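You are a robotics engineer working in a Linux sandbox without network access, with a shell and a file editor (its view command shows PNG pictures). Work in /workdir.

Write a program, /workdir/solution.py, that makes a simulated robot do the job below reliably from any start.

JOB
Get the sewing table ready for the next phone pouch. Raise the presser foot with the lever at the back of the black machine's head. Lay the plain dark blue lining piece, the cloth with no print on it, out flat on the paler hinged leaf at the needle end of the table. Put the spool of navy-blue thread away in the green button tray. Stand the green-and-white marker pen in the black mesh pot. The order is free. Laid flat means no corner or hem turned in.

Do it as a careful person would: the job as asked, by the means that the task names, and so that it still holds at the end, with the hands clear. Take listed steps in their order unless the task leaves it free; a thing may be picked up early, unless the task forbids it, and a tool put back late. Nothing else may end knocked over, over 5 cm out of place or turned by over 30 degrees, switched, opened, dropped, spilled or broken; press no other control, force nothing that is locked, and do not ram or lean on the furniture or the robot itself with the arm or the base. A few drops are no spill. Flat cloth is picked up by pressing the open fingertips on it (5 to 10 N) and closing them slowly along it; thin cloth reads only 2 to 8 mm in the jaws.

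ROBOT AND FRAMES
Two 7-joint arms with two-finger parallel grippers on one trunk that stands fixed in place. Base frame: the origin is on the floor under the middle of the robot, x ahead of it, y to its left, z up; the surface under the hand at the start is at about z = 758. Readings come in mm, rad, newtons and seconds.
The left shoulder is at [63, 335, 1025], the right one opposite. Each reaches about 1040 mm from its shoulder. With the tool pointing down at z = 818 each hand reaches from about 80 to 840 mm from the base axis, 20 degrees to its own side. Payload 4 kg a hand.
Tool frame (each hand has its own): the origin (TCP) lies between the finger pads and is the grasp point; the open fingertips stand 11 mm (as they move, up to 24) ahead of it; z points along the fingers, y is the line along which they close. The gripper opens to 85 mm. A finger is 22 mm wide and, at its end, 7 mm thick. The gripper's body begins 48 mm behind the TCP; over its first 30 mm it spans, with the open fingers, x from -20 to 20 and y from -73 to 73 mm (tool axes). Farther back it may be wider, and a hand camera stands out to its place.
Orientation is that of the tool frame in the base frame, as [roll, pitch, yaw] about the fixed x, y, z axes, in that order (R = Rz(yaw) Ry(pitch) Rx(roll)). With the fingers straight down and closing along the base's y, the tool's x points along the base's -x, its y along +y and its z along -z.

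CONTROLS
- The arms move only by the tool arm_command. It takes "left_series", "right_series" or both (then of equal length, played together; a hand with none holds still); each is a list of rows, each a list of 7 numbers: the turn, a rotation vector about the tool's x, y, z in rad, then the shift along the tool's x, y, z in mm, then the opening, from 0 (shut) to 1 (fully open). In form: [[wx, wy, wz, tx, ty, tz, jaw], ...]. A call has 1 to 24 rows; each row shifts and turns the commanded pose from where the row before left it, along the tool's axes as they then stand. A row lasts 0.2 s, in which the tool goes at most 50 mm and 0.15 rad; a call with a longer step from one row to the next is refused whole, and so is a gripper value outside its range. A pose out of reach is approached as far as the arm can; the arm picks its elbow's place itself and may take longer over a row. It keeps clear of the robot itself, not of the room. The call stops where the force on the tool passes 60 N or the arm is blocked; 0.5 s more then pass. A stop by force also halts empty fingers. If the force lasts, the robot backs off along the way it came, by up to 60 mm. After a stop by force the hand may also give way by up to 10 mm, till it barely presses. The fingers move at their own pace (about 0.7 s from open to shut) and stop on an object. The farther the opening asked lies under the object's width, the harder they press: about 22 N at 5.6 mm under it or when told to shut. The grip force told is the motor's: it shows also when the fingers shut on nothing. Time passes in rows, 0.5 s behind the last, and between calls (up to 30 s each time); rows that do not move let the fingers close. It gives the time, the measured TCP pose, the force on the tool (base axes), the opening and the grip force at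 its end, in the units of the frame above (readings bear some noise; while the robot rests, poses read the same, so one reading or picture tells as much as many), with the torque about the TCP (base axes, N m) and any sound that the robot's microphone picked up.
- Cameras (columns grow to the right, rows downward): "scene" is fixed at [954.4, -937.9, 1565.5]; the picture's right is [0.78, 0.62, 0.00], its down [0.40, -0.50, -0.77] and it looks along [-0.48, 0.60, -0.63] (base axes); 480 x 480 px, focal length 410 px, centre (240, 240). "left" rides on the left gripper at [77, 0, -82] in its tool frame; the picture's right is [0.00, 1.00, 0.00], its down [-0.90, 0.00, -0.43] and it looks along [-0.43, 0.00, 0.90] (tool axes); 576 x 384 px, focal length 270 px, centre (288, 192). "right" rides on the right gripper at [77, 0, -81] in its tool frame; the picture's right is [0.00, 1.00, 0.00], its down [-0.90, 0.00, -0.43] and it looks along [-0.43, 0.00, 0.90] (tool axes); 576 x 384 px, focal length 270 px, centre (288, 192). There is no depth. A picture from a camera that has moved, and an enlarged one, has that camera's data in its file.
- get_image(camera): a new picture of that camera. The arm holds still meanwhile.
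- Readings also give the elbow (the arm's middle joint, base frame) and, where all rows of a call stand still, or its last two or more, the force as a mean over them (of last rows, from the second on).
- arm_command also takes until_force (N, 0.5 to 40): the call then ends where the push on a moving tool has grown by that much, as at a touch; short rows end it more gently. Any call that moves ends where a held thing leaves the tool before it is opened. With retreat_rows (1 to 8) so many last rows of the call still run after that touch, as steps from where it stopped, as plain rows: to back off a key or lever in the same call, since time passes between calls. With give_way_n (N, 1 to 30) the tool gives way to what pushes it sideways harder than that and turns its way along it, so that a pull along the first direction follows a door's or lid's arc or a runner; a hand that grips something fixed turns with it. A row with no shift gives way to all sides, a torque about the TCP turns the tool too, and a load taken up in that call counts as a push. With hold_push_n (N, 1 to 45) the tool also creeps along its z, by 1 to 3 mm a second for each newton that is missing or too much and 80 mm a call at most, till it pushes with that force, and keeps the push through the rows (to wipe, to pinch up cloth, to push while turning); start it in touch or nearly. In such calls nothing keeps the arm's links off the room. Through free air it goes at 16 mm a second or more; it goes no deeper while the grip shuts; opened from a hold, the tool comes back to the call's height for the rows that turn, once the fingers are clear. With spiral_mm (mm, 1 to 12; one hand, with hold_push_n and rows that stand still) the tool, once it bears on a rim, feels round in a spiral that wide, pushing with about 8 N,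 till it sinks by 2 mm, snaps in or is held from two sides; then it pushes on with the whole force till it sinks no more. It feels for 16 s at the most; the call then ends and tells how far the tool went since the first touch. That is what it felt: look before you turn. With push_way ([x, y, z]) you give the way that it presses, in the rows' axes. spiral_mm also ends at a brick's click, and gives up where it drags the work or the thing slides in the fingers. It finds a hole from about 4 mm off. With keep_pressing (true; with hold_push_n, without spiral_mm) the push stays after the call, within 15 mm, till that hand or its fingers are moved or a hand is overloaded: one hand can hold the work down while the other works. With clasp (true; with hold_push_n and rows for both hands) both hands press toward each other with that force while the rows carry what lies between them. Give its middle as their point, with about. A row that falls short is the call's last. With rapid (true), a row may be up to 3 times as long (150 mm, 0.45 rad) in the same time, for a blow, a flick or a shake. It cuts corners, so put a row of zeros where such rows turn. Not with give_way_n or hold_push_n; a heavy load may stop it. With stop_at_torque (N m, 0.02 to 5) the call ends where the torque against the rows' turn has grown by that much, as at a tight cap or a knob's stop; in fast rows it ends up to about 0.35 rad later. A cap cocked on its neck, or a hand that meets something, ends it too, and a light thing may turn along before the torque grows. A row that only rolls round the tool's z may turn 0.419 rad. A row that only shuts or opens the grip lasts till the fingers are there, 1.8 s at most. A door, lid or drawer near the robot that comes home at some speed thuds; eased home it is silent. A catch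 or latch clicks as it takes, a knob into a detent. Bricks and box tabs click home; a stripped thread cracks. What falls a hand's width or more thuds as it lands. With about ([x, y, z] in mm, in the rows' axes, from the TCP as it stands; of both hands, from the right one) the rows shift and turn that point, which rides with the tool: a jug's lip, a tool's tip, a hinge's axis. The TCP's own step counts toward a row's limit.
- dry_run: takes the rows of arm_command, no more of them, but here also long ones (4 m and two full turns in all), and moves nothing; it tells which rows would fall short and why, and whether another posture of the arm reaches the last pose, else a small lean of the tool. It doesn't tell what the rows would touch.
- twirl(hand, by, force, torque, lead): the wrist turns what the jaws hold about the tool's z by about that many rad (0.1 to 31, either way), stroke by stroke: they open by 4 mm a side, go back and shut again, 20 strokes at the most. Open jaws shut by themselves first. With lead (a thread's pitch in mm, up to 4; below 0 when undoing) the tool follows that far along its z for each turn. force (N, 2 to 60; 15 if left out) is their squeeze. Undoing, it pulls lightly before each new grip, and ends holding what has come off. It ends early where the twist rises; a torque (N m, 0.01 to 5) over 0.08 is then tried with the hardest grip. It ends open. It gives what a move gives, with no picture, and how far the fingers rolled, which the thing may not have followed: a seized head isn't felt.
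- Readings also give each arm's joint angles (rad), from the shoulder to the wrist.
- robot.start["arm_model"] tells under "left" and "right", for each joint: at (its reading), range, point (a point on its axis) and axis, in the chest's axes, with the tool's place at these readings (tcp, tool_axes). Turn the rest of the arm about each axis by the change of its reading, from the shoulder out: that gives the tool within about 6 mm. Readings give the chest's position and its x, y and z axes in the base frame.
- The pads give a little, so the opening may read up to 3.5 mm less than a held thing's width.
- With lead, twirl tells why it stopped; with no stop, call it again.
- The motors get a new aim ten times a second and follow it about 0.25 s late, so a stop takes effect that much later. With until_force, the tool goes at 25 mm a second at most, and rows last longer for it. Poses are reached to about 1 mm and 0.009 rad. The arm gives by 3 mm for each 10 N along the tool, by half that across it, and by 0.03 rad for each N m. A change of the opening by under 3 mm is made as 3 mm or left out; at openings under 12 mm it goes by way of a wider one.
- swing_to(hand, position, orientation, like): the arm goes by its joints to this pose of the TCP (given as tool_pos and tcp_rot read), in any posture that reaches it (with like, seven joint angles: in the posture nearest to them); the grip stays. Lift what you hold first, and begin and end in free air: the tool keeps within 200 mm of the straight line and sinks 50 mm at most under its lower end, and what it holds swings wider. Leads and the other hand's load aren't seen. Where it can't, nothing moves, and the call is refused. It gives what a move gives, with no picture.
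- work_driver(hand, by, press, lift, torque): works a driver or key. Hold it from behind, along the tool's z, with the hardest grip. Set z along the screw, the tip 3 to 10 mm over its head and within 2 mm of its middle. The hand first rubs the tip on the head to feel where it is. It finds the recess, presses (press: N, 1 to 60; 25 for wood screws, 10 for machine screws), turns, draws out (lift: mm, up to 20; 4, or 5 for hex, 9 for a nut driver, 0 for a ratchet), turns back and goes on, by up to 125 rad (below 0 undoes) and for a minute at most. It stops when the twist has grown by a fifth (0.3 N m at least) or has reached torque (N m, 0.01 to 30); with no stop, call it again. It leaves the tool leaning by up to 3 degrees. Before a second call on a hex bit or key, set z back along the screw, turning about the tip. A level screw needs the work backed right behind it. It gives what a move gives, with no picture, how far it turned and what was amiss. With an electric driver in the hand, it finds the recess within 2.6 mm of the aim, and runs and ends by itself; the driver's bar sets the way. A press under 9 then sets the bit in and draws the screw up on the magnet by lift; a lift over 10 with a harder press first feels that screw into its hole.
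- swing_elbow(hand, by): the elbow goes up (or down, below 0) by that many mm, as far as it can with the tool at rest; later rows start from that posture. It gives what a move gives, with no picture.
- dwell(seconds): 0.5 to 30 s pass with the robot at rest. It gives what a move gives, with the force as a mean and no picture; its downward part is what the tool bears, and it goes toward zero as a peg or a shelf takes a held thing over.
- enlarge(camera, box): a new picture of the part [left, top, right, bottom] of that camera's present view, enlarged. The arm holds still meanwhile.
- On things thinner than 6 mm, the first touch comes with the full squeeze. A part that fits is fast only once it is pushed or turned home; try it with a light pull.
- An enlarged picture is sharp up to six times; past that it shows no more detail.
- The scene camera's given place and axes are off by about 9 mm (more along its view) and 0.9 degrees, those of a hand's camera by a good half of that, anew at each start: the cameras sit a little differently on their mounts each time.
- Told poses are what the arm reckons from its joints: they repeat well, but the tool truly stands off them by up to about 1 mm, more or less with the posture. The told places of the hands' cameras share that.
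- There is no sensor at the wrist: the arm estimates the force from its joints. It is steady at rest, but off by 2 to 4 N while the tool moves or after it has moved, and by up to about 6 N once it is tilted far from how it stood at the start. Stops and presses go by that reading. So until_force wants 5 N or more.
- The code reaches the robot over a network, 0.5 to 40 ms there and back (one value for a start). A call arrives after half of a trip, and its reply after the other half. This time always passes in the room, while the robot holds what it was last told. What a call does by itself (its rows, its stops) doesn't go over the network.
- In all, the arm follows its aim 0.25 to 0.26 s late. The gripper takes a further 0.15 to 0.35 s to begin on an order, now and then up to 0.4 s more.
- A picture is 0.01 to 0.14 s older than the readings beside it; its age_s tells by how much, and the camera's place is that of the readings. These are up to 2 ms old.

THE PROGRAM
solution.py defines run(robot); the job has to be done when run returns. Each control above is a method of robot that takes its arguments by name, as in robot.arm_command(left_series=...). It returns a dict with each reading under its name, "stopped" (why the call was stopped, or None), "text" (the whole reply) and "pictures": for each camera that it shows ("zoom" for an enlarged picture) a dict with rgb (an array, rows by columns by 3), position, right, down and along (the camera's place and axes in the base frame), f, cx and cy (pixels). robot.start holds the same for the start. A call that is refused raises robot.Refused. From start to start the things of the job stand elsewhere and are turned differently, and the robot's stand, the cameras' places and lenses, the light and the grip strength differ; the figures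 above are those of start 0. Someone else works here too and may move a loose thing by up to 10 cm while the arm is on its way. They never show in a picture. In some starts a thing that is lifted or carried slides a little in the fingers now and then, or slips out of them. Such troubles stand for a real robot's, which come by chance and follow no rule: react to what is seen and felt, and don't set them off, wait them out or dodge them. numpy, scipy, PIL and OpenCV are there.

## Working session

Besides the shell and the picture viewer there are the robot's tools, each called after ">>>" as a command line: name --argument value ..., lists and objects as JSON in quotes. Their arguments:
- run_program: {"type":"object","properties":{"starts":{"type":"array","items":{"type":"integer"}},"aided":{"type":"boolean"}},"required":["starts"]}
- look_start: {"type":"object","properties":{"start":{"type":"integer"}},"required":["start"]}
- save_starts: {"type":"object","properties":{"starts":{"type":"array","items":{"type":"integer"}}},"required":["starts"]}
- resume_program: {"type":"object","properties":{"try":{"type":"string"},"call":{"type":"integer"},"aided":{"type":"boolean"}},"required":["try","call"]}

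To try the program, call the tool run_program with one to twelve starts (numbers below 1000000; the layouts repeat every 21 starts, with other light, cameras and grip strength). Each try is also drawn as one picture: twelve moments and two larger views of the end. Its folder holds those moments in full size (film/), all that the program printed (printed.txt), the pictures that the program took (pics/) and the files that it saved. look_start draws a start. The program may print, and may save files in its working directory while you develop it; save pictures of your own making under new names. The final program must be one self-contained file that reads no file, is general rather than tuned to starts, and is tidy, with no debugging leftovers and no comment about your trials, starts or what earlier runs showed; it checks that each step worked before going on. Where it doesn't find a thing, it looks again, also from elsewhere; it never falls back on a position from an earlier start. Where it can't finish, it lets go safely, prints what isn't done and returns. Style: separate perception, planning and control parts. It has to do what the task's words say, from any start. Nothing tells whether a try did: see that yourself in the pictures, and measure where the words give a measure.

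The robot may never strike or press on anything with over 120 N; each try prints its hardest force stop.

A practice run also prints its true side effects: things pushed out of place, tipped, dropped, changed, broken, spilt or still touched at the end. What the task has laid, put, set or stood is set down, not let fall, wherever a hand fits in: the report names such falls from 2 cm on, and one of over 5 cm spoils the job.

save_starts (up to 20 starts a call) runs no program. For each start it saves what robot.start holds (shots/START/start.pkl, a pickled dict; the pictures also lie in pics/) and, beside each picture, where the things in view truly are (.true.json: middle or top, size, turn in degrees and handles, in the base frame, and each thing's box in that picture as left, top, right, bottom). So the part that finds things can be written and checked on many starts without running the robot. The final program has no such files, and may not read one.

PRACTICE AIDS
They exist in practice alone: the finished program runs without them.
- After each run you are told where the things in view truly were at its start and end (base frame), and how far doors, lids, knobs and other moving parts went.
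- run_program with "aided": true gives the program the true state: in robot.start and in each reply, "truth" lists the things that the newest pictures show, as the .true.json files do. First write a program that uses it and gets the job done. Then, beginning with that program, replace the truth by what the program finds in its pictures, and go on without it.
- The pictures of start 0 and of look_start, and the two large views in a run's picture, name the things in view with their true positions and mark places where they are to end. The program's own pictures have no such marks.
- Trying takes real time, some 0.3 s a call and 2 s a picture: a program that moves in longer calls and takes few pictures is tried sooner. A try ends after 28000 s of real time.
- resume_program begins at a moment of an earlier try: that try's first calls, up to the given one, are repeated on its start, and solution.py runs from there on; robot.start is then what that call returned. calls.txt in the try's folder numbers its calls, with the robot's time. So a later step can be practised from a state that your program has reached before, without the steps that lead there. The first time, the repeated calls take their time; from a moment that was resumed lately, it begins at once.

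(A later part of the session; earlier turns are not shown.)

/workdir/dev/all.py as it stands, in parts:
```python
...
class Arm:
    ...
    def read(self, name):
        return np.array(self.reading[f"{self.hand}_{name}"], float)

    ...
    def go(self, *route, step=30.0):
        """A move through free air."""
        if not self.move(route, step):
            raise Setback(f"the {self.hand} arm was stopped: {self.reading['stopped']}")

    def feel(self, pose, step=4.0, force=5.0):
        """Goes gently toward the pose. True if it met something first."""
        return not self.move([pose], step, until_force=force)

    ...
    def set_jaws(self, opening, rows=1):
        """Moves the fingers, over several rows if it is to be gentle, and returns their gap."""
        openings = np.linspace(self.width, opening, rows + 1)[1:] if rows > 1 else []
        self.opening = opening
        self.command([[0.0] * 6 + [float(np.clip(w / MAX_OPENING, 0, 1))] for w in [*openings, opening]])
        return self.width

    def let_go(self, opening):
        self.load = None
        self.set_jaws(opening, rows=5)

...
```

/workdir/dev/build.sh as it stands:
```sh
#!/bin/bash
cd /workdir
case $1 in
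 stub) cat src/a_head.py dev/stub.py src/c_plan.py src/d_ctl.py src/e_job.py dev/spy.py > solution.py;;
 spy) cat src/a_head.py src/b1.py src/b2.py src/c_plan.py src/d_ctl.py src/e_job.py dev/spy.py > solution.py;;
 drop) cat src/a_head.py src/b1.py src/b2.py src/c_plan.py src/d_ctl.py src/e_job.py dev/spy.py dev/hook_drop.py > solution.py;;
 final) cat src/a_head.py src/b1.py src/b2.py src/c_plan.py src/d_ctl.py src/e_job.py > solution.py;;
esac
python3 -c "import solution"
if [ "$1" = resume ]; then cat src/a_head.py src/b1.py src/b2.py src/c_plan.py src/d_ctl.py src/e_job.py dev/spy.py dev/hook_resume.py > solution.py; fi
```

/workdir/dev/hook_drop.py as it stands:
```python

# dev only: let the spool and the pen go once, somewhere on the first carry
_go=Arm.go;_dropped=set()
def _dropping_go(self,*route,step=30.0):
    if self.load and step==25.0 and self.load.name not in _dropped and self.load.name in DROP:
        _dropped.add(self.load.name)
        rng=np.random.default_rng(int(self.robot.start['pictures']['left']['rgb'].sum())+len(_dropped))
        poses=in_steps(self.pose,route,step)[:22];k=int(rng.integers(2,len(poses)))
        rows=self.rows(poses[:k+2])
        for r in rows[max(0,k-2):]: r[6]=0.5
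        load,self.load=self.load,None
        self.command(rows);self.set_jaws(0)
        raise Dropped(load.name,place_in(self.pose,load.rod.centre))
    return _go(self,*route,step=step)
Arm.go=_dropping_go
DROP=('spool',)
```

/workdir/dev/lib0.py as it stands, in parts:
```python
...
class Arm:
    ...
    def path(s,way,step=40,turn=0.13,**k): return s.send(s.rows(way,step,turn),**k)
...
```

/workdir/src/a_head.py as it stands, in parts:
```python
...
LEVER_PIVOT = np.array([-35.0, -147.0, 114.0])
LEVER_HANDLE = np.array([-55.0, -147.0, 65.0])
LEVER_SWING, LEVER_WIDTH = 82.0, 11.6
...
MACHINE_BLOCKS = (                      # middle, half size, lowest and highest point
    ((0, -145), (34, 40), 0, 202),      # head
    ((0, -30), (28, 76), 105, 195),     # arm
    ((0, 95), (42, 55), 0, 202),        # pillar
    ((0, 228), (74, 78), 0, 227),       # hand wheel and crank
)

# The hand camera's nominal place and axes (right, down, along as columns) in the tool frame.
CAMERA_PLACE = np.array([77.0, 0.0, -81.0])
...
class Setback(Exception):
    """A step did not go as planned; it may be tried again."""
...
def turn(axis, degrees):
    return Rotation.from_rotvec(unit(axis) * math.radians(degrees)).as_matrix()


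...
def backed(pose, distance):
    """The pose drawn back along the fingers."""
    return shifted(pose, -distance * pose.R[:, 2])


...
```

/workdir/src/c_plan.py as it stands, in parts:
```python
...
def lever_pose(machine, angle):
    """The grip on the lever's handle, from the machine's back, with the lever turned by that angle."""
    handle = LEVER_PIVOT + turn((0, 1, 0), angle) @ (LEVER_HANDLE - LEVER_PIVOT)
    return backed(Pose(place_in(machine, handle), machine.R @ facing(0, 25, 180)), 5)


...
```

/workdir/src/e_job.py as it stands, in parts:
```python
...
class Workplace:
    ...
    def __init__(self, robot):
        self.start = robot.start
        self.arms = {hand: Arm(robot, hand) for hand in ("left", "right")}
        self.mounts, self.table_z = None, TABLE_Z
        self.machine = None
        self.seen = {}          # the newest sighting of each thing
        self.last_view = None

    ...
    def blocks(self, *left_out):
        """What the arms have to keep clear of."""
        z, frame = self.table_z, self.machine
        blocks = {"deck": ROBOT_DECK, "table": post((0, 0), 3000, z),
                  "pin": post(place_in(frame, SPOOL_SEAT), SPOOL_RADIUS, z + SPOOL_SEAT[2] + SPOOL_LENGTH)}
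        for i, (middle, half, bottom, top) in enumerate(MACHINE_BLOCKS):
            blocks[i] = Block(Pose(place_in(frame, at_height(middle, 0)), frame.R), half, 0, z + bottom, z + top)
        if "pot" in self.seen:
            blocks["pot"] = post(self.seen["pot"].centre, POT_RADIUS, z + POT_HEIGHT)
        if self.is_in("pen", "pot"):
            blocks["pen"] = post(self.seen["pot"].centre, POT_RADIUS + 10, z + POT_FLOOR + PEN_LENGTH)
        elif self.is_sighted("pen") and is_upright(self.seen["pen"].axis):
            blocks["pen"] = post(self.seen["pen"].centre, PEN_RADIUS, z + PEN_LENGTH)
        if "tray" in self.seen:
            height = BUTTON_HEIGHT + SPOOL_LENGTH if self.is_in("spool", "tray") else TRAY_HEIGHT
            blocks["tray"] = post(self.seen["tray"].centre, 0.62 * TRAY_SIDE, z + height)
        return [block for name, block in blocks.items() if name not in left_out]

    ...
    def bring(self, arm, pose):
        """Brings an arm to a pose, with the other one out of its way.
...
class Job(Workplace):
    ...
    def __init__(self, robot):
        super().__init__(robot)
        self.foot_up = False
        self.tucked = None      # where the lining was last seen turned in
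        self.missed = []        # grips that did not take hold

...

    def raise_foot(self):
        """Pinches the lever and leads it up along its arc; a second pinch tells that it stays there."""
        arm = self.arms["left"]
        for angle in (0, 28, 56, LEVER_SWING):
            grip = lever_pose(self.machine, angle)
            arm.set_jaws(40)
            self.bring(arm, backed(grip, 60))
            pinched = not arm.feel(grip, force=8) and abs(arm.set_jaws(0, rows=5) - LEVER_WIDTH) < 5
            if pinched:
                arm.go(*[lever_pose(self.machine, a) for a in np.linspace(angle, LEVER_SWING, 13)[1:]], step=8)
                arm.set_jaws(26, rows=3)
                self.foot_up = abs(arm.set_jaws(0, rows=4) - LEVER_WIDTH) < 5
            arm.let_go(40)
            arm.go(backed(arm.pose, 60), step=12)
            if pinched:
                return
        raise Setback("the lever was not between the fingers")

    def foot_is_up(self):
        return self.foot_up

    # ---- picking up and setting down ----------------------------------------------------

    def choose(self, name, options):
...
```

```bash
cd /workdir && cat src/b1.py src/b2.py
```

```text
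# ======================================================================================
# Perception
# ======================================================================================

class Camera:
    """The geometry of one picture from a hand camera.

    The mount corrects the told camera: a shift (mm), a turn (mrad) and a zoom (per mille).
    """

    def __init__(self, picture, mount):
        told = np.array([picture[name] for name in ("right", "down", "along")], float).T
        tool_axes = told @ CAMERA_AXES.T
        self.tool = Pose(picture["position"] - tool_axes @ CAMERA_PLACE, tool_axes)
        self.eye = picture["position"] + told @ mount[:3]
        self.axes = told @ Rotation.from_rotvec(mount[3:6] / 1000).as_matrix()
        self.focal = picture["f"] * (1 + mount[6] / 1000)
        self.middle = np.array([picture["cx"], picture["cy"]]) - 0.5

    def project(self, points):
        seen = (points - self.eye) @ self.axes
        return seen[..., :2] / np.maximum(seen[..., 2:], 1.0) * self.focal + self.middle

    def on_level(self, pixels, z):
        """Where the rays through the pixels meet the level plane at z."""
        rays = np.c_[(pixels - self.middle) / self.focal, np.ones(len(pixels))] @ self.axes.T
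        return self.eye + rays * ((z - self.eye[2]) / np.minimum(rays[:, 2:], -1e-3))


class View(Camera):
    """A picture as layers of colour likeness, with the hand's own fingers masked out."""

    def __init__(self, picture, opening, mount, table_z):
        super().__init__(picture, mount)
        self.rgb, self.table_z = picture["rgb"], table_z
        self.clear = self.finger_mask(opening)
        self.layers = colour_layers(self.rgb)

    def hide(self, balls):
        """Masks out what the hand holds, given as balls in the tool frame."""
        for ball in balls:
            centre = place_in(self.tool, ball[:3])
            radius = self.focal * (ball[3] + 1) / np.linalg.norm(centre - self.eye)
            cv2.circle(self.clear, np.round(self.project(centre)).astype(int).tolist(), int(radius), 0, -1)

    def finger_mask(self, opening):
        half, tip = opening / 2, tip_ahead(opening)
        pad = [(11, half, tip), (11, half + 7, tip), (11, half, tip - 40), (11, half + 14, tip - 35)]
        link = [(13, half + 6, tip - 42), (13, half + 30, tip - 42), (18, half + 38, -60), (18, 8, -66)]
        palm = [(20, 0, -68), (20, 35, -68), (30, 0, -75), (30, 35, -75)]
        clear = np.ones(self.rgb.shape[:2], np.uint8)
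        for part, side in itertools.product((pad, link, palm), (-1, 1)):
            corners = np.array([(front * x, side * y, z) for x, y, z in part for front in (-1, 1)], float)
            pixels = self.project(corners @ self.tool.R.T + self.tool.p)
            cv2.fillConvexPoly(clear, cv2.convexHull(np.round(pixels).astype(np.int32)), 0)
        return cv2.erode(clear, np.ones((5, 5), np.uint8)).astype(np.float32)

    def sample(self, image, points):
        """The image's values at a 2-d array of points, and whether each of them is in sight."""
        pixels = self.project(points).astype(np.float32)
        return cv2.remap(image, pixels, None, cv2.INTER_LINEAR), cv2.remap(self.clear, pixels, None, cv2.INTER_NEAREST)


def ramp(values, none, full):
    return np.clip((values - none) / (full - none), 0, 1)


def filled(layer):
    """The layer with the holes and bays of its larger patches filled in."""
    outlines, _ = cv2.findContours((layer > 0.5).astype(np.uint8), cv2.RETR_EXTERNAL, cv2.CHAIN_APPROX_SIMPLE)
    hulls = np.zeros(layer.shape, np.uint8)
    for outline in outlines:
        if cv2.contourArea(outline) > 60:
            cv2.fillConvexPoly(hulls, cv2.convexHull(outline), 1)
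    return np.maximum(layer, cv2.erode(hulls, np.ones((3, 3), np.uint8)))


def colour_layers(rgb):
    """For each colour that matters, how like it each pixel is, from 0 to 1."""
    red, green, blue = np.log(cv2.GaussianBlur(rgb.astype(np.float32), (0, 0), 0.7) + 8).transpose(2, 0, 1)
    r, b = red - green, blue - green
    wood = (r > 0.2) & (b < -0.2)
    light = green - (np.median(green[wood]) if wood.mean() > 0.03 else math.log(95))
    neutral = ramp(np.abs(r), 0.3, 0.18) * ramp(np.abs(b), 0.36, 0.24)
    return {
        "teal": filled(ramp(r, -0.1, -0.4) * ramp(b, -0.45, -0.3) * ramp(b, 0.35, 0.2)),
        "green": ramp(r, -0.1, -0.3) * ramp(b, -0.2, -0.38) * ramp(light, 0.9, 0.7),
        "greenish": ramp(r, -0.06, -0.18) * ramp(b, -0.08, -0.18),
        "blue": ramp(b, 0.2, 0.45) * ramp(r, -0.05, -0.25),
        "navy": ramp(b, 0.1, 0.25) * ramp(r, -0.45, -0.3) * ramp(r, 0.35, 0.2) * ramp(light, 0.75, 0.5),
        "gold": ramp(b, -0.2, -0.6) * ramp(r, 0.32, 0.2) * ramp(r, -0.3, -0.15) * ramp(light, -0.3, 0.15),
        "white": neutral * ramp(light, 0.1, 0.55),
        "black": ramp(r, 0.32, 0.14) * ramp(r, -0.35, -0.2) * ramp(b, 0.45, 0.3) * ramp(light, 0.35, -0.05),
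        "red wood": ramp(r, 0.25, 0.42) * ramp(b, -0.1, -0.25),
        "pale wood": ramp(r, 0.42, 0.3) * ramp(r, 0.0, 0.12) * ramp(b, -0.15, -0.28) * ramp(light, -0.4, 0.0),
    }


def level_grid(area, pitch, z):
    """Points over an area (x and y range) at a height: rows along x, columns along y."""
    x, y = np.meshgrid(np.arange(area[0], area[1], pitch), np.arange(area[2], area[3], pitch), indexing="ij")
    return np.dstack([x, y, np.full(x.shape, float(z))])


# ---- calibration of the hand cameras ------------------------------------------------------

def peak_offset(values):
    """The place of a sharp peak within its 3 x 3 neighbourhood; None for a flat one or a ridge."""
    slope = np.array([values[2, 1] - values[0, 1], values[1, 2] - values[1, 0]]) / 2
    mixed = (values[2, 2] + values[0, 0] - values[0, 2] - values[2, 0]) / 4
    bend = np.array([[values[2, 1] + values[0, 1] - 2 * values[1, 1], mixed],
                     [mixed, values[1, 2] + values[1, 0] - 2 * values[1, 1]]])
    return -np.linalg.solve(bend, slope) if np.linalg.eigvalsh(bend).max() < -0.008 else None


def matching_spots(first, second, size=14, reach=18):
    """Cells of two overhead maps, each an image and its mask, that show the same spots."""
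    shared = cv2.erode(first[1] & second[1], np.ones((2 * size + 5, 2 * size + 5), np.uint8))
    wide = size + reach
    shared[:wide], shared[-wide:], shared[:, :wide], shared[:, -wide:] = 0, 0, 0, 0
    corners = cv2.goodFeaturesToTrack(first[0], 120, 0.002, 16, mask=shared, blockSize=9)
    pairs = []
    for j, i in [] if corners is None else corners[:, 0].astype(int):
        fit = cv2.matchTemplate(second[0][i - wide:i + wide + 1, j - wide:j + wide + 1],
                                first[0][i - size:i + size + 1, j - size:j + size + 1], cv2.TM_CCOEFF_NORMED)
        a, b = np.unravel_index(fit.argmax(), fit.shape)
        if fit[a, b] > 0.85 and min(a, b) > 0 and max(a, b) < 2 * reach:
            offset = peak_offset(fit[a - 1:a + 2, b - 1:b + 2])
            if offset is not None:
                pairs.append([(i, j), (i + a - reach + offset[0], j + b - reach + offset[1])])
    return np.array(pairs, float).reshape(-1, 2, 2)


def calibrate(shots, pitch=1.5):
    """Each camera's mount and the table's height, such that all pictures agree on the table's top."""
    grid = level_grid(WORK_AREA, pitch, TABLE_Z)
    cameras, maps = [], []
    for _, picture in shots:
        view = View(picture, MAX_OPENING, np.zeros(7), TABLE_Z)
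        view.clear = cv2.erode(view.clear, np.ones((25, 25), np.uint8))
        grey, seen = view.sample(cv2.cvtColor(view.rgb, cv2.COLOR_RGB2GRAY), grid)
        cameras.append(Camera(picture, np.zeros(7)))
        near = np.linalg.norm(grid - view.eye, axis=2) < 750
        maps.append((cv2.GaussianBlur(grey, (0, 0), 1), (seen * near).astype(np.uint8)))
    links = []
    for pair in itertools.combinations(range(len(shots)), 2):
        cells = matching_spots(maps[pair[0]], maps[pair[1]])
        points = grid[0, 0] + np.dstack([cells * pitch, np.zeros(cells.shape[:2])])
        links.append([(k, cameras[k].project(points[:, side])) for side, k in enumerate(pair)])

    def unpack(values):
        return {"left": values[:7], "right": values[7:14]}, TABLE_Z + values[14]

    def misfits(values):
        mounts, z = unpack(values)
        now = [Camera(picture, mounts[hand]) for hand, picture in shots]
        return np.vstack([now[a].on_level(p, z) - now[b].on_level(q, z) for (a, p), (b, q) in links])[:, :2]

    spread = np.array(2 * [4, 4, 7, 7, 7, 7, 4] + [8], float)
    values = np.zeros(15)
    for scale in (10, 6, 3, 2, 1, 1):
        weights = 1 / scale / (1 + (np.linalg.norm(misfits(values), axis=1, keepdims=True) / scale) ** 2)
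        values = least_squares(lambda v: np.r_[(misfits(v) * weights).ravel(), v / spread], values, max_nfev=4).x
    return unpack(values)


# ---- templates: what a thing should look like ---------------------------------------------
# A template lists (layer, points, weight). The points are in the thing's own frame, with z
# counted from the table; a weight under zero marks points that should not have that colour.

def patch(xs, ys, z):
    return np.array(list(itertools.product(xs, ys, [z])), float)


def rings(radii, z, count=32):
    return np.array([r * level(360 * k / count) + z * UP for r in radii for k in range(count)])


def arc(radius, degrees, z):
    """Points on a circle, up to that angle on both sides of the x axis."""
    return np.array([radius * level(angle) + z * UP for angle in np.linspace(-degrees, degrees, 5)])


def frame_points(half_x, half_y, z, count=9):
    """Points on the sides of a rectangle, without its corners."""
    spread = np.linspace(-0.8, 0.8, count)
    return np.vstack([patch(spread * half_x, (-half_y, half_y), z), patch((-half_x, half_x), spread * half_y, z)])


def both_sides(*values):
    return [side * value for value in values for side in (-1, 1)]


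span = np.linspace
BED_MEDAL = np.array([0.0, -40.0, 0.0])     # the gold medallion, in the machine's frame
BED_GOLD = tuple(("gold", points - BED_MEDAL, weight) for points, weight in (
    (patch(both_sides(70, 75, 80), span(-160, 125, 20), 1), 0.7),
    (patch(both_sides(42, 52, 62, 72), (-215, -208), 1), 0.4),
    (patch(both_sides(42, 51, 60), span(-170, 30, 10), 1), -0.5),
    (rings((8, 16, 24), 1, 10) + BED_MEDAL, 0.3),
))
BED_EDGES = tuple(("red wood", points - BED_MEDAL, weight) for points, weight in (
    (patch(both_sides(84, 87, 88.5), span(-210, 130, 30), 1), -0.4),
    (patch(both_sides(90.5, 92, 95), span(-210, 130, 30), 1), 0.4),
    (patch(span(-70, 70, 14), (-221, -224, -225.7), 1), -0.2),
    (patch(span(-70, 70, 14), (-227.5, -229, -232), 1), 0.2),
))
LEAF = (
    ("pale wood", patch(span(-172, 172, 16), span(-160, 150, 15), 0), 1.0),
    ("red wood", patch(span(-150, 150, 12), span(100, 150, 6), 0), -0.3),
    ("red wood", patch(span(-150, 150, 12), span(160, 220, 6), 0), 0.3),
    ("red wood", patch(span(148, 176, 6), span(-130, 130, 12), 0), -0.3),
    ("red wood", patch(span(184, 212, 6), span(-130, 130, 12), 0), 0.3),
)
LINING_FACE = patch(span(-90, 90, 19), span(-66, 66, 13), 1)
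LINING = (
    ("blue", LINING_FACE, 0.5),
    ("blue", np.vstack([frame_points(*np.subtract(LINING_HALF, d), 1) for d in (2, 5, 9)]), 0.5),
    ("blue", np.vstack([frame_points(*np.add(LINING_HALF, d), 1) for d in (2, 5, 9)]), -0.7),
)
TRAY = (
    ("teal", np.vstack([frame_points(half, half, TRAY_HEIGHT) for half in (43, 45, 47)]), 0.5),
    ("teal", np.vstack([frame_points(half, half, 0) for half in (41, 43, 45)]), 0.5),
    ("teal", np.vstack([frame_points(half, half, TRAY_HEIGHT) for half in (49.5, 51, 53)]), -0.4),
    ("teal", np.vstack([frame_points(half, half, 0) for half in (47.5, 49, 51)]), -0.4),
)
POT = (
    ("black", rings((38.5, 40), POT_HEIGHT - 4, 48), 0.7),
    ("black", rings((31, 44, 46), POT_HEIGHT, 24), -0.7),
    ("black", rings((12, 26, 36), POT_FLOOR, 16), 0.5),
    ("black", rings((44, 48), 0, 24), -0.5),
)
PEN_CAP_MIDDLE = (PEN_LENGTH - PEN_CAP) / 2     # the origin of the pen's template
LYING_PEN = (
    ("white", patch(span(-101, -26, 16), (-4, 0, 4), 15), 0.4),
    ("green", patch(span(-21.5, 20, 9), (-4, 0, 4), 15), 0.5),
    ("green", patch((-110, -107), (-4, 0, 4), 15), 0.1),
    ("green", patch(span(-20, 20, 9), both_sides(12, 15), PEN_RADIUS), -0.3),
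    ("white", patch(span(-100, -25, 9), both_sides(11, 14), PEN_RADIUS), -0.2),
    ("green", patch((-31, -28, -25.5, 26, 29), (-4, 0, 4), 17), -0.2),
)
SPOOL_END = SPOOL_LENGTH / 2
# The spool's frame has its origin in the middle, z toward the nearer end and x toward the camera.
SPOOL = (
    ("navy", np.vstack([arc(13, 55, z) for z in span(-16, 14, 6)]), 0.6),
    ("white", np.vstack([arc(13, 45, z) for z in span(-13, 7, 5)]), -0.4),
    ("white", rings((8, 12), SPOOL_END - 1, 12), 0.4),
    ("white", np.vstack([arc(SPOOL_RADIUS, 60, z) for z in both_sides(SPOOL_END - 1.2)]), 0.2),
    ("navy", np.vstack([patch([0], both_sides(16.5, 19), z) for z in span(-16, 16, 5)]), -0.35),
    ("navy", np.vstack([arc(SPOOL_RADIUS + d, 60, -SPOOL_END - d) for d in (1, 3)]), -0.2),
    ("white", np.vstack([arc(-SPOOL_RADIUS - d, 80, SPOOL_END + d) for d in (2.5, 4)]), -0.25),
)
SPOOL_END_ON = (
    ("white", rings((6, 9, 12, 13), SPOOL_END, 16), 1.0),
    ("white", rings((15, 16, 18), SPOOL_END, 16), -0.8),
)


def standing_pen(cap_up):
    """The template of the pen on one of its ends, in a frame like the spool's."""
    end = PEN_LENGTH / 2
    low, high = (PEN_TAIL - end, end - PEN_CAP) if cap_up else (PEN_CAP - end, end - PEN_TAIL)

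    def front(heights):
        return np.vstack([arc(PEN_RADIUS, 30, z) for z in heights])

    cap = span(high + 2, end - 2, 9) if cap_up else span(3 - end, low - 2, 9)
    barrel = span(low + 3, high - 3, 16)
    return (
        ("white", front(barrel), 0.4),
        ("green", front(cap), 0.4),
        ("greenish", rings((2, 6), end, 8), 0.2),
        ("green", np.vstack([patch([0], both_sides(12, 15), z) for z in cap]), -0.3),
        ("white", np.vstack([patch([0], both_sides(11, 14), z) for z in barrel]), -0.2),
        ("green", np.vstack([front(barrel[[0, 1, -2, -1]]), arc(-PEN_RADIUS - 4, 60, end),
                             arc(PEN_RADIUS + 5, 60, -end)]), -0.2),
    )


def held_pen(cap_ahead):
    """The template of the pen seen along it from the hand: x toward its far end, y toward the camera."""
    end = PEN_LENGTH / 2
    near_band, far_band = (PEN_TAIL, PEN_CAP) if cap_ahead else (PEN_CAP, PEN_TAIL)

    def strip(xs, ys):
        return np.vstack([patch(xs, ys, z) for z in (-3, 0, 3)])

    return (
        ("green", strip([-end], span(-7, 7, 6)), 0.2),
        ("green", strip(span(1 - end, near_band - end - 1, 5), [PEN_RADIUS]), 0.15),
        ("white", strip(span(near_band - end + 2, end - far_band - 3, 12), [PEN_RADIUS]), 0.3),
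        ("green", strip(span(end - far_band + 2, end - 2, 6), [PEN_RADIUS]), 0.35),
        ("green", strip([-end], (-10.5, -12, -14)), -0.2),
        ("green", strip((end + 4, end + 9, end + 15), [PEN_RADIUS]), -0.2),
    )


# ---- fitting the templates ----------------------------------------------------------------

class Overhead:
    """The table's top from above, merged from several views; what stands up from it fades out."""

    def __init__(self, views, names, pitch=1.0):
        self.table_z, self.pitch = views[0].table_z, pitch
        grid = level_grid(WORK_AREA, pitch, self.table_z + 1)
        self.origin, self.layers = grid[0, 0], {}
        for name in names:
            values, seen = np.array([view.sample(view.layers[name], grid) for view in views]).swapaxes(0, 1)
            seen *= [np.linalg.norm(grid - view.eye, axis=2) < 750 for view in views]
            self.layers[name] = (values * seen).sum(axis=0) / np.maximum(seen.sum(axis=0), 1)
        self.clear = seen.max(axis=0)

    def project(self, points):
        return (points - self.origin)[..., 1::-1] / self.pitch

    sample = View.sample


def laid_out(view, points, placements):
    """A template's points at each placement (x, y, heading in degrees)."""
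    x, y, heading = placements.T[:, :, None]
    cos, sin = np.cos(np.radians(heading)), np.sin(np.radians(heading))
    u, v, z = points.T
    return np.dstack(np.broadcast_arrays(x + cos * u - sin * v, y + sin * u + cos * v, view.table_z + z))


def round_layout(height, upright):
    """The counterpart of laid_out for a round thing, with its middle at that height."""
    def lay(view, points, placements):
        x, y, heading = placements.T
        centres = np.c_[x, y, np.full(len(x), view.table_z + height)]
        axes = np.c_[np.cos(np.radians(heading)), np.sin(np.radians(heading)), 0 * x] * (not upright) + UP * upright
        toward = view.eye - centres
        axes = axes * np.copysign(1, (axes * toward).sum(axis=1, keepdims=True))
        sides = np.cross(axes, toward)
        sides /= np.linalg.norm(sides, axis=1, keepdims=True) + 1e-9
        return centres[:, None] + points @ np.stack([np.cross(sides, axes), sides, axes], axis=1)
    return lay


def agreement(view, template, placements, lay=laid_out):
    """How well the view shows the template at each placement."""
    if len(placements) > 4000:
        return np.concatenate([agreement(view, template, part, lay) for part in np.array_split(placements, 2)])
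    total = 0.0
    for layer, points, weight in template:
        values, seen = view.sample(view.layers[layer], lay(view, points, placements))
        total = total + weight * (values * seen).sum(axis=1) / np.maximum(seen.sum(axis=1), 0.4 * len(points))
    return total


def around(place, reach):
    return place[0] - reach, place[0] + reach, place[1] - reach, place[1] + reach


def search_area(expected, reach=160):
    """The surroundings of an earlier sighting; without one, the whole work area."""
    return WORK_AREA if expected is None else around(expected.centre, reach)


def seeds(view, layer, z, area, pitch, grow=0):
    """Places of the area within a distance of that colour."""
    grid = level_grid(area, pitch, view.table_z + z)
    values, seen = view.sample(view.layers[layer], grid)
    size = 2 * round(grow / pitch) + 1
    return grid[cv2.dilate((values * seen > 0.4).astype(np.uint8), np.ones((size, size), np.uint8)) > 0][:, :2]


Fit = namedtuple("Fit", "score placement in_sight")


def best_fit(view, template, places, headings, pitch, swivel, lay=laid_out):
    """The best placement, refined from the places and headings in steps of pitch and swivel."""
    if not len(places):
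        return Fit(0.0, np.zeros(3), 0.0)
    placements = np.c_[np.repeat(places, len(headings), axis=0), np.tile(headings, len(places))]
    placements = placements[np.argsort(-agreement(view, template, placements, lay))[:12]]
    moves = np.array(list(itertools.product((0, -1, 1), repeat=3))) * (pitch, pitch, swivel)
    for scale in (0.6, 0.5, 0.3, 0.3, 0.15, 0.15, 0.08, 0.04):
        tried = placements[:, None] + scale * moves
        scores = agreement(view, template, tried.reshape(-1, 3), lay).reshape(len(tried), -1)
        placements = tried[np.arange(len(tried)), scores.argmax(axis=1)]
    best = placements[scores.max(axis=1).argmax()]
    points = np.vstack([points for _, points, _ in template])
    return Fit(scores.max(), best, view.sample(view.clear, lay(view, points, best[None]))[1].mean())


# ---- the things ---------------------------------------------------------------------------

# Where a thing was seen, its axis (a pen's toward the cap) and how well it fitted; 0 marks a mere expectation.
Sighting = namedtuple("Sighting", "centre axis score")


def sighting(view, fit, z, least, expected, upright=False):
    """The fit as a sighting, if it is good enough; a thing that was not expected there has to show whole."""
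    if fit.score < least or fit.in_sight < (0.4 if expected else 0.9):
        return None
    return Sighting(at_height(fit.placement, view.table_z + z), UP if upright else level(fit.placement[2]), fit.score)


def best_of(sightings):
    return max(filter(None, sightings), key=lambda found: found.score, default=None)


def find_machine(overhead):
    """The machine's frame, from the gold border and the edges of its bed."""
    rough = best_fit(overhead, BED_GOLD + BED_EDGES, seeds(overhead, "gold", 1, WORK_AREA, 6), range(0, 360, 4), 6, 3)
    if rough.score < 0.7:
        return None
    fine = best_fit(overhead, BED_EDGES, rough.placement[None, :2], rough.placement[2:], 2, 0.7).placement
    axes = turn(UP, fine[2])
    return Pose(at_height(fine, overhead.table_z) - axes @ BED_MEDAL, axes)


def find_leaf(overhead, machine):
    """The middle of the pale wood beyond the machine's needle end."""
    places = seeds(overhead, "pale wood", 0, WORK_AREA, 12)
    places = places[(places - machine.p[:2]) @ machine.R[:2, 1] < -300]
    fit = best_fit(overhead, LEAF, places, [heading_of(machine.R[:, 0])], 12, 0)
    return sighting(overhead, fit, 0, 0.8, expected=True)


def find_lining(view, machine, expected=None):
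    places = seeds(view, "blue", 1, search_area(expected), 14)
    return sighting(view, best_fit(view, LINING, places, range(0, 180, 12), 14, 12), 1, 0.6, expected)


def fit_holder(view, name, places, expected):
    """The tray or the pot, at or very near one of the places."""
    if name == "tray":
        return sighting(view, best_fit(view, TRAY, places, range(0, 90, 10), 6, 10), 0, 0.35, expected, upright=True)
    return sighting(view, best_fit(view, POT, places, [0], 3, 0), 0, 0.42, expected, upright=True)


def find_tray(view, machine, expected=None):
    return fit_holder(view, "tray", seeds(view, "teal", TRAY_HEIGHT, search_area(expected), 6), expected)


def find_pot(view, machine, expected=None):
    places = seeds(view, "black", POT_FLOOR, search_area(expected), 3, grow=40 if expected else 0)
    return fit_holder(view, "pot", places, expected)


def find_lying_pen(view, expected):
    places = seeds(view, "green", PEN_RADIUS, search_area(expected, 210), 5)
    cap = sighting(view, best_fit(view, LYING_PEN, places, range(0, 360, 8), 5, 8), PEN_RADIUS, 0.52, expected)
    return cap and cap._replace(centre=cap.centre - PEN_CAP_MIDDLE * cap.axis)


def find_standing_pen(view, expected, cap_up):
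    places = seeds(view, "greenish", PEN_LENGTH, search_area(expected, 210), 3)
    fit = best_fit(view, standing_pen(cap_up), places, [0], 3, 0, round_layout(PEN_LENGTH / 2, True))
    pen = sighting(view, fit, PEN_LENGTH / 2, 0.6, expected)
    return pen and pen._replace(axis=UP if cap_up else -UP)


def find_pen(view, machine, expected=None):
    """A pen that lies on the table, or stands on one of its ends."""
    return best_of([find_lying_pen(view, expected), *(find_standing_pen(view, expected, up) for up in (False, True))])


def fit_spool(view, template, places, height, upright, least, expected):
    headings, swivel = ([0], 0) if upright else (range(0, 180, 15), 15)
    fit = best_fit(view, template, places, headings, 4, swivel, round_layout(height, upright))
    return sighting(view, fit, height, least, expected, upright)


def find_spool(view, machine, expected=None):
    """The navy spool: on the machine's pin, or standing or lying lower down."""
    if expected and expected.score > 0 and unit(view.eye - expected.centre) @ expected.axis > 0.93:
        # From above all spools look alike, so this one has to be just where it was seen from the side.
        height = expected.centre[2] - view.table_z
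        places = seeds(view, "white", height + SPOOL_END, search_area(expected, 14), 4)
        return fit_spool(view, SPOOL_END_ON, places, height, True, 0.55, expected)
    pin = place_in(machine, SPOOL_SEAT) + SPOOL_END * UP
    places = seeds(view, "navy", SPOOL_RADIUS, search_area(expected), 4, grow=12)
    rays = np.c_[places, np.full(len(places), view.table_z + SPOOL_RADIUS)] - view.eye
    lengths = np.linalg.norm(rays, axis=1)
    past_pin = np.linalg.norm(np.cross(rays, pin - view.eye), axis=1) / lengths > 35
    places = places[past_pin & (lengths < 650) & (-rays[:, 2] > 0.6 * lengths)]
    return best_of([fit_spool(view, SPOOL, pin[None, :2], pin[2] - view.table_z, True, 0.75, expected),
                    fit_spool(view, SPOOL, places, BUTTON_HEIGHT / 2 + SPOOL_END, True, 0.78, expected),
                    fit_spool(view, SPOOL, places, SPOOL_RADIUS, False, 0.78, expected)])


def pen_in_pot_score(views, pot):
    """How well all the views agree on one pen that stands on the pot's floor and passes through its mouth."""
    def disc(radius, pitch, z):
        points = level_grid(around(pot.centre, radius), pitch, pot.centre[2] + z).reshape(-1, 3)
        return points[np.linalg.norm((points - pot.centre)[:, :2], axis=1) < radius]

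    feet, mouth = disc(32, 8, POT_FLOOR), disc(33, 3, POT_HEIGHT)
    feet, ways = np.repeat(feet, len(mouth), axis=0), (mouth - feet[:, None]).reshape(-1, 3)
    ways /= np.linalg.norm(ways, axis=1, keepdims=True)
    ends = (feet + (PEN_LENGTH - 2) * ways)[:, None] + rings((2, 5), 0, 6)
    bodies = feet[:, None] + span(0.5, 0.92, 12)[:, None] * PEN_LENGTH * ways[:, None]
    scores = []
    for view in views:
        scores.append(view.sample(view.layers["greenish"], ends)[0].mean(axis=1))
        scores.append(view.sample(np.maximum(view.layers["white"], view.layers["greenish"]), bodies)[0].mean(axis=1))
    return np.min(scores, axis=0).max()


def bare_spots(view, lining):
    """The points of the lining's full face, out to its corners, where the view shows no cloth."""
    points = laid_out(view, LINING_FACE, np.array([[*lining.centre[:2], heading_of(lining.axis)]]))
    values, seen = view.sample(view.layers["blue"], points)
    return points[(values < 0.3) & (seen > 0)]


class BetweenFingers:
    """A view in the plane between the fingers: x and y span the tool's x and z."""

    def __init__(self, view):
        self.view, self.layers, self.table_z = view, view.layers, 0.0

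    def sample(self, image, points):
        return self.view.sample(image, points[..., [0, 2, 1]] @ self.view.tool.R.T + self.view.tool.p)


def find_held_pen(view, expected, cap_ahead):
    """The pen in the tool frame, its axis toward the far end, after it may have slid or swung in the grip."""
    centre, way = expected.centre[[0, 2]], expected.axis[[0, 2]]
    ahead = (centre - (0, 18)) @ way
    pivot = centre - ahead * way
    slide, swing = np.array(list(itertools.product(span(-30, 30, 41), span(-36, 36, 49)))).T
    angle = math.atan2(way[1], way[0]) + np.radians(swing)
    ways = np.c_[np.cos(angle), np.sin(angle)]
    centres = pivot + (ahead + slide)[:, None] * ways
    side = np.sign((CAMERA_PLACE[[0, 2]] - centre) @ (-way[1], way[0]))
    template = [(layer, points * (1, side, 1), weight) for layer, points, weight in held_pen(cap_ahead)]
    scores = agreement(BetweenFingers(view), template, np.c_[centres, np.degrees(angle)])
    best = np.argmax(scores - 1e-3 * (np.abs(slide) + np.abs(swing)))
    if scores[best] < 0.6:
        return expected
    return Rod(np.insert(centres[best], 1, 0.0), np.insert(ways[best], 1, 0.0))
```

```bash
cd /workdir && cp -r src src_v3 && python3 - <<'E'
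import re
p='src/e_job.py';s=open(p).read()
old=s[s.index('    def raise_foot(self):'):s.index('    def foot_is_up(self):')]
new='''    def raise_foot(self):
        """Pinches the lever and leads it up along its arc; a second pinch tells that it stays there.

        Once it has been tried it may stand anywhere, and is felt for from the top down.
        """
        arm = self.arms["left"]
        angles, self.lever_tried = np.linspace(LEVER_SWING, 0, 5) if self.lever_tried else [0], True
        for angle in angles:
            grip = lever_pose(self.machine, angle)
            arm.set_jaws(40)
            self.bring(arm, backed(grip, 60))
            pinched = not arm.feel(grip, force=8) and abs(arm.set_jaws(0, rows=5) - LEVER_WIDTH) < 2
            if pinched:
                arm.go(*[lever_pose(self.machine, a) for a in np.linspace(angle, LEVER_SWING, 13)[1:]], step=8)
                arm.set_jaws(26, rows=3)
                self.foot_up = abs(arm.set_jaws(0, rows=4) - LEVER_WIDTH) < 2
            arm.let_go(40)
            arm.go(backed(arm.pose, 60), step=12)
            if pinched:
                return
        raise Setback("the lever was not between the fingers")

'''
s=s.replace(old,new)
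s=s.replace('''        super().__init__(robot)
        self.foot_up = False
''','''        super().__init__(robot)
        self.lever_tried = False
''')
s=s.replace('''        self.machine = None
        self.seen = {} ''','''        self.machine, self.foot_up = None, False
        self.seen = {} ''')
s=s.replace('''enumerate(MACHINE_BLOCKS):''','''enumerate(MACHINE_BLOCKS + (RAISED_LEVER,) * self.foot_up):''')
open(p,'w').write(s)
p='src/a_head.py';s=open(p).read()
s=s.replace('''# hand wheel and crank
)
''','''# hand wheel and crank
)
RAISED_LEVER = ((-65, -147), (32, 6), 105, 138)
''')
open(p,'w').write(s)
E
python3 - <<'E'
import sys; sys.path.insert(0,'/workdir')
import numpy as np
exec(open('/workdir/src/a_head.py').read())
print(LEVER_PIVOT + turn((0, 1, 0), 80) @ (LEVER_HANDLE - LEVER_PIVOT))
E
cat dev/fake.py | head -150
```

```text
[ -86.72854345 -147.          125.18739435]
"""Offline kinematic stand-in: exercises job logic and planning with mocked sight."""
import sys,pickle,json,traceback,io,contextlib as cl,collections,time
import numpy as np
src='\n'.join(open('/workdir/src/'+f).read() for f in('a_head.py','b1.py','b2.py','c_plan.py','d_ctl.py','e_job.py'))
exec(compile(src,'all.py','exec'));open('/workdir/dev/all.py','w').write(src)
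class Refused(Exception): pass
class Fake:
    Refused=Refused
    def __init__(s,k,seed,slip,move):
        s.rng=np.random.default_rng(seed);s.start=pickle.load(open(f'/workdir/shots/{k}/start.pkl','rb'))
        T={}
        for c in('scene','left','right'):
            for t in json.load(open(f'/workdir/shots/{k}/pics/000_{c}.true.json'))['things']: T[t['name']]=t
        s.leaf=np.array(T['table leaf top']['top'],float);s.M=Pose(s.leaf+[-30,550,0],np.eye(3))
        s.o={'spool':Rod(s.M.p+[0,68,210.5],UP),'pen':Rod(s.M.p+[-20,-320,9],level(90)),'lining':Rod(s.M.p+[338,-528,1],level(-3)),
             'tray':Rod(at_height(T['button tray']['centre'],758),UP),'pot':Rod(at_height(T['pen pot']['centre'],758),UP)}
        s.ch={h:Chain(s.start,h) for h in('left','right')};s.q={h:np.array(s.start[h+'_joint angles']) for h in s.ch}
        s.pose={h:s.ch[h].forward(s.q[h])[0] for h in s.ch};s.w={h:85. for h in s.ch};s.held={h:None for h in s.ch}
        s.n=0;s.slip=slip;s.lever=0;s.notes=[];s.move=move;s.minclear=99
    def reply(s,stopped=None):
        s.n+=1;r={'stopped':stopped,'text':''}
        for h in s.ch: r.update({h+'_tool_pos':s.pose[h].p,h+'_tcp_rot':Rotation.from_matrix(s.pose[h].R).as_euler('xyz'),h+'_width':s.w[h],h+'_joint angles':s.q[h]})
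        return r
    def free(s,name,p,r):
        m=p-s.M.p
        if not(-90<m[0]<590 and -720<m[1]<560): return False
        if abs(m[0])<45+r and (40-r<m[1]<150+r or abs(m[1]+150)<15+r): return False
        return all(gap(p,s.o[o].centre)>d+r for o,d in(('tray',68),('pot',42),('pen',20),('spool',25)) if o!=name)
    def scatter(s,name,p,spread):
        while True:
            c=at_height(p,758)+np.r_[s.rng.normal(0,spread,2),0];a=level(s.rng.uniform(0,360));L=55 if name=='pen' else 8
            if all(s.free(name,c+t*L*a,10 if name=='pen' else 16) for t in(-1,-.5,0,.5,1)): break
        s.o[name]=Rod(c+21.5*UP,UP) if name=='spool' and s.rng.random()<.2 else Rod(c+(9 if name=='pen' else 14)*UP,a)
        if name=='pen' and s.rng.random()<.3: s.o[name]=Rod(c+67.5*UP,-UP)
        s.notes.append((name,(s.o[name].centre-s.M.p).round().tolist(),round(heading_of(s.o[name].axis))))
    def lowest(s,h,pose):
        z=pose.p[2]-tip_drop(pose.R,s.w[h])-758
        if s.held[h]:
            n,rod=s.held[h];c=place_in(pose,rod.centre);az=abs((pose.R@rod.axis)[2]);L,r=(67.5,9) if n=='pen' else (21.5,14)
            floor=758+(7 if gap(c,s.o['tray'].centre)<45 else 4 if gap(c,s.o['pot'].centre)<45 else 0)
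            z=min(z,c[2]-L*az-r*math.sqrt(max(0,1-az*az))-floor)
        return z
    def arm_command(s,until_force=None,hold_push_n=None,push_way=None,**k):
        (key,rows),=k.items();h=key.split('_')[0];assert 1<=len(rows)<=24
        for r in rows:
            if np.linalg.norm(r[:3])>.1501 or np.linalg.norm(r[3:6])>50.01: raise Refused('long row')
        for r in rows:
            p=s.pose[h];new=Pose(p.p+p.R@r[3:6],p.R@Rotation.from_rotvec(r[:3]).as_matrix())
            if until_force and s.lowest(h,new)<-1 and new.p[2]<p.p[2]-.1: return s.reply('force')
            q=s.ch[h].solve(new,s.q[h])
            if q is None: return s.reply()
            s.q[h],s.pose[h]=q,new
            if hold_push_n: s.o['lining']=Rod(s.o['lining'].centre+new.p-p.p,s.o['lining'].axis)
            want=r[6]*85
            if s.held[h] and want>s.w[h]+2:
                n=s.held[h][0];s.held[h]=None
            if not s.held[h]:
                s.w[h]=want
                if np.linalg.norm(new.p-lever_pose(s.M,s.lever).p)<9 or (s.lever<0): s.w[h]=max(want,11.6)
                if want<12 and any(np.linalg.norm(new.p-lever_pose(s.M,a).p)<5 for a in range(0,84,2)) : s.w[h]=11.6;s.lever=82 if np.linalg.norm(new.p-lever_pose(s.M,82).p)<5 else s.lever
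                for n,wd in(('pen',17),('spool',27)):
                    rod=in_tool(s.o[n],new);t=np.clip(((0,0,14)-rod.centre)@rod.axis,-50 if n=='pen' else -15,50 if n=='pen' else 15)
                    if want<wd and np.linalg.norm(rod.centre+t*rod.axis-(0,0,14))<14:
                        pt=rod.centre+t*rod.axis;ax=rod.axis
                        if abs(ax[1])<.85: ax=unit(ax*(1,0,1))
                        s.held[h]=(n,Rod(pt*(1,0,1)-t*ax,ax));s.w[h]=wd
            if s.held[h]:
                n,rod=s.held[h];s.o[n]=Rod(place_in(new,rod.centre),new.R@rod.axis)
                if np.linalg.norm(r[3:6])>6 and s.rng.random()<s.slip and len(s.notes)<4:
                    s.held[h]=None;s.w[h]=0;s.scatter(n,s.o[n].centre,120 if n=='spool' else 50);return s.reply('the held thing left the tool')
            for n in list(s.move):
                if np.linalg.norm(new.p-s.o[n].centre)<s.move[n]:
                    del s.move[n]
                    for _ in range(50):
                        c=s.o[n].centre+s.rng.uniform(50,100)*level(s.rng.uniform(0,360));m=c-s.M.p
                        if s.free(n,c,65) and (n=='lining' or m[1]>-400) and (n in('pen','lining') or m[0]>130): s.o[n]=Rod(c,s.o[n].axis);s.notes.append(('moved',n,m.round().tolist()));break
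        return s.reply()
    def dry_run(s,**k): return {'text':''}
    def swing_to(s,hand,position,orientation,like):
        s.q[hand]=np.array(like);s.pose[hand]=Pose(np.array(position),Rotation.from_euler('xyz',orientation).as_matrix());return s.reply()
    def get_image(s,camera):
        p=s.pose[camera];A=p.R@CAMERA_AXES;s.n+=1
        return {'pictures':{camera:dict(rgb=np.zeros((384,576,3),np.uint8),position=place_in(p,CAMERA_PLACE),right=A[:,0],down=A[:,1],along=A[:,2],f=270.,cx=288.,cy=192.)}}
F=None
def colour_layers(rgb): return {}
def calibrate(shots): return {'left':np.zeros(7),'right':np.zeros(7)},758.
def Overhead(*a): return None
def find_machine(o): return F.M
def find_leaf(o,m): return Sighting(F.leaf,level(0),1)
def find_held_pen(v,e,c): return e
def fit_holder(v,n,places,e): return gap(F.o[n].centre,places[0])<15
def bare_spots(v,l): return np.zeros((0,3))
def pen_in_pot_score(v,pot): return float(gap(F.o['pen'].centre,F.o['pot'].centre)<35)
def finder(n):
    def f(view,machine,expected=None):
        c,a=F.o[n]
        if n=='pen' and gap(c,F.o['pot'].centre)<35: return None
        if expected and np.abs(c-expected.centre)[:2].max()>160 and not(n=='spool' and c[2]>900): return None
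        if n=='pen': P=c+np.linspace(-65,65,12)[:,None]*a
        elif n=='pot': P=c+np.vstack([rings((40,),98,12),rings((35,),0,12)])
        else: P=c+rings(({'spool':18,'tray':50,'lining':80}[n],),0,12)
        seen=view.sample(view.clear,P[None])[1][0]
        M=[Block(Pose(place_in(F.M,at_height(m,0)),F.M.R),hf,0,758+b,758+t) for m,hf,b,t in MACHINE_BLOCKS[:3]]
        if c[2]<900: seen=seen*[distance_to(M,np.linspace(p,view.eye,25),0)>0 for p in P]
        if seen.mean()<(.5 if expected else .9) or np.linalg.norm(c-view.eye)>650: return None
        if n=='spool' and a[2]>.7 and unit(view.eye-c)[2]>.9 and not(expected and expected.score>0 and gap(expected.centre,c)<14): return None
        return Sighting(c+np.r_[F.rng.normal(0,1.5,2),0],UP if abs(a[2])>.7 else unit(a*(1,1,0)),1.)
    return f
for n in FINDERS: FINDERS[n]=finder(n)
def one(a):
    global F
    k,seed,slip,mv=a;F=Fake(k,seed,slip,{})
    if mv: F.move={str(F.rng.choice(['pen','pot','tray','lining'])):F.rng.uniform(120,300)}
    out=io.StringIO();t=time.process_time()
    with cl.redirect_stdout(out):
        try: run(F)
        except Exception: print('CRASH',traceback.format_exc()[-500:])
    ok=gap(F.o['spool'].centre,F.o['tray'].centre)<30 and gap(F.o['pen'].centre,F.o['pot'].centre)<30 and gap(F.o['lining'].centre,F.leaf)<30
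    L=[l for l in out.getvalue().split('\n') if l and 'slipped' not in l and 'is ready' not in l]
    return k,seed,ok,F.n,round(time.process_time()-t),F.notes,dict(collections.Counter(L))
if __name__=='__main__':
    from multiprocessing import Pool
    slip,mv,s0,n=float(sys.argv[1]),int(sys.argv[2]),int(sys.argv[3]),int(sys.argv[4]);good=0
    for r in Pool(2).imap(one,[(s%21,s,slip,mv) for s in range(s0,s0+n)]):
        good+=r[2]
        if not r[2] or r[6]: print(r,flush=True)
    print('ok',good,'of',n)
```

```bash
cd /workdir && export OMP_NUM_THREADS=1 && time python3 dev/fake.py 0 0 0 21 && dev/build.sh resume && grep -n "" runs/018_start36/calls.txt | sed -n 24,32p | cut -c1-150
```

```text
ok 21 of 21
24:24 76.1 s arm_command
25:25 79.8 s arm_command
26:26 82.2 s arm_command
27:27 85.1 s arm_command
28:28 87.1 s arm_command
29:29 89.4 s arm_command
30:30 92.0 s arm_command
31:31 93.5 s arm_command
32:32 94.9 s arm_command
real	0m7.103s
user	0m13.048s
sys	0m0.138s
```

>>> resume_program --try "018_start36" --call 31 --aided true

```text
start 36: the program ran to its end; ended at 95 s after 3 calls; force stops 0; side effects: none; picture: runs/021_start36/film.png
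truly, at the start (base frame, mm): presser foot lever middle [449.0, -197.0, 839.0], turned to -0.0 degrees (shut 0.0, open 80.0); quilted lining piece middle [838.0, -578.0, 759.0], its own corners [[934.0, -659.0, 758.0], [942.0, -511.0, 758.0], [744.0, -500.0, 759.0], [737.0, -648.0, 759.0]], 100% lying open; table leaf top top [530.0, -600.0, 758.0], turned 90.0 degrees; navy thread spool middle [500.0, 18.0, 968.0], turned 90.0 degrees; button tray middle [783.0, -95.0, 771.0], turned -16.0 degrees; marker pen middle [480.0, -370.0, 767.0], turned 90.0 degrees; pen pot middle [944.0, -279.0, 807.0], turned -22.0 degrees; bobbin winder lever middle [469.0, 62.0, 954.0], turned to 0.0 degrees (shut 0.0, open 50.0); winder spindle middle [512.0, 58.0, 950.0], turned to 0.0 degrees (shut 0.0, open 360.0); foot pressure screw middle [483.0, -196.0, 956.0], turned to 0.0 degrees (shut -180.0, open 180.0); thread take-up lever middle [500.0, -213.0, 920.0], slid to -0.0 (shut -35.0, open 12.0); hand wheel middle [500.0, 119.0, 903.0], turned to -0.0 degrees (shut 0.0, open 360.0); hand crank middle [500.0, 198.0, 956.0], turned to -0.0 degrees (shut 0.0, open 360.0); needle bar middle [496.0, -199.0, 865.0], slid to 7.7 (shut -3.0, open 29.0); thread tension dial middle [481.0, -222.0, 861.0], turned to 0.0 degrees (shut -120.0, open 120.0); presser foot middle [484.0, -200.0, 816.0], slid to -0.0 (shut 0.0, open 10.0)
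truly, at the end (base frame, mm): presser foot lever middle [430.0, -197.0, 882.0], turned to 80.0 degrees (shut 0.0, open 80.0); quilted lining piece middle [838.0, -578.0, 759.0], its own corners [[934.0, -659.0, 758.0], [942.0, -511.0, 758.0], [744.0, -500.0, 759.0], [737.0, -648.0, 759.0]], 100% lying open; table leaf top top [530.0, -600.0, 758.0], turned 90.0 degrees; navy thread spool middle [500.0, 18.0, 968.0], turned 90.0 degrees; button tray middle [783.0, -95.0, 771.0], turned -16.0 degrees; marker pen middle [480.0, -370.0, 767.0], turned 90.0 degrees; pen pot middle [944.0, -279.0, 807.0], turned -22.0 degrees; foot pressure screw middle [483.0, -196.0, 956.0], turned to 0.0 degrees (shut -180.0, open 180.0); thread take-up lever middle [500.0, -213.0, 920.0], slid to -0.0 (shut -35.0, open 12.0); thread tension dial middle [481.0, -222.0, 861.0], turned to 0.0 degrees (shut -120.0, open 120.0); needle bar middle [496.0, -199.0, 865.0], slid to 7.7 (shut -3.0, open 29.0); presser foot middle [484.0, -200.0, 824.0], slid to 8.3 (shut 0.0, open 10.0); slide plate middle [500.0, -244.0, 759.0], slid to 0.0 (shut 0.0, open 52.0); hand wheel middle [500.0, 119.0, 903.0], turned to -0.0 degrees (shut 0.0, open 360.0); hand crank middle [500.0, 198.0, 956.0], turned to -0.0 degrees (shut 0.0, open 360.0); button middle [751.0, -91.0, 764.0], turned 90.0 degrees
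truly, parts that move: presser foot lever turns from 0 (shut) to 80 (open) degrees: -0 at the start, -0 to 80 on the way, 80 at the end; bobbin winder lever turns from 0 (shut) to 50 (open) degrees: 0 at the start, 0 to 0 on the way, 0 at the end; winder spindle turns from 0 (shut) to 360 (open) degrees: 0 at the start, 0 to 0 on the way, 0 at the end; foot pressure screw turns from -180 (shut) to 180 (open) degrees: 0 at the start, 0 to 0 on the way, 0 at the end; thread take-up lever slides from -35 (shut) to 12 (open) mm: -0 at the start, -0 to -0 on the way, -0 at the end; hand wheel turns from 0 (shut) to 360 (open) degrees: -0 at the start, -0 to -0 on the way, -0 at the end; hand crank turns from 0 (shut) to 360 (open) degrees: -0 at the start, -0 to -0 on the way, -0 at the end; needle bar slides from -3 (shut) to 29 (open) mm: 7.7 at the start, 7.7 to 7.7 on the way, 7.7 at the end
ine 1161, in tour
    if self.station(arm, viewpoint(arm.chain, at_height(xy, TABLE_Z), facing(*attitude), HIGH)):
       ~~~~~~~~~~~~^^^^^^^^^^^^^^^^^^^^^^^^^^^^^^^^^^^^^^^^^^^^^^^^^^^^^^^^^^^^^^^^^^^^^^^^^^^^
  File "solution.py", line 1168, in station
    self.park(self.other(arm))
    ~~~~~~~~~^^^^^^^^^^^^^^^^^
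  File "solution.py", line 1264, in park
    self.rise(arm)
    ~~~~~~~~~^^^^^
  File "solution.py", line 1258, in rise
    arm.travel(arm.chain.raised(arm.pose, HIGH), self.blocks())
                                                 ~~~~~~~~~~~^^
  File "solution.py", line 1240, in blocks
    "pin": post(place_in(frame, SPOOL_SEAT), SPOOL_RADIUS, z + SPOOL_SEAT[2] + SPOOL_LENGTH)}
                ~~~~~~~~^^^^^^^^^^^^^^^^^^^
  File "solution.py", line 128, in place_in
    return frame.p + frame.R @ local
           ^^^^^^^
AttributeError: 'NoneType' object has no attribute 'p'
```

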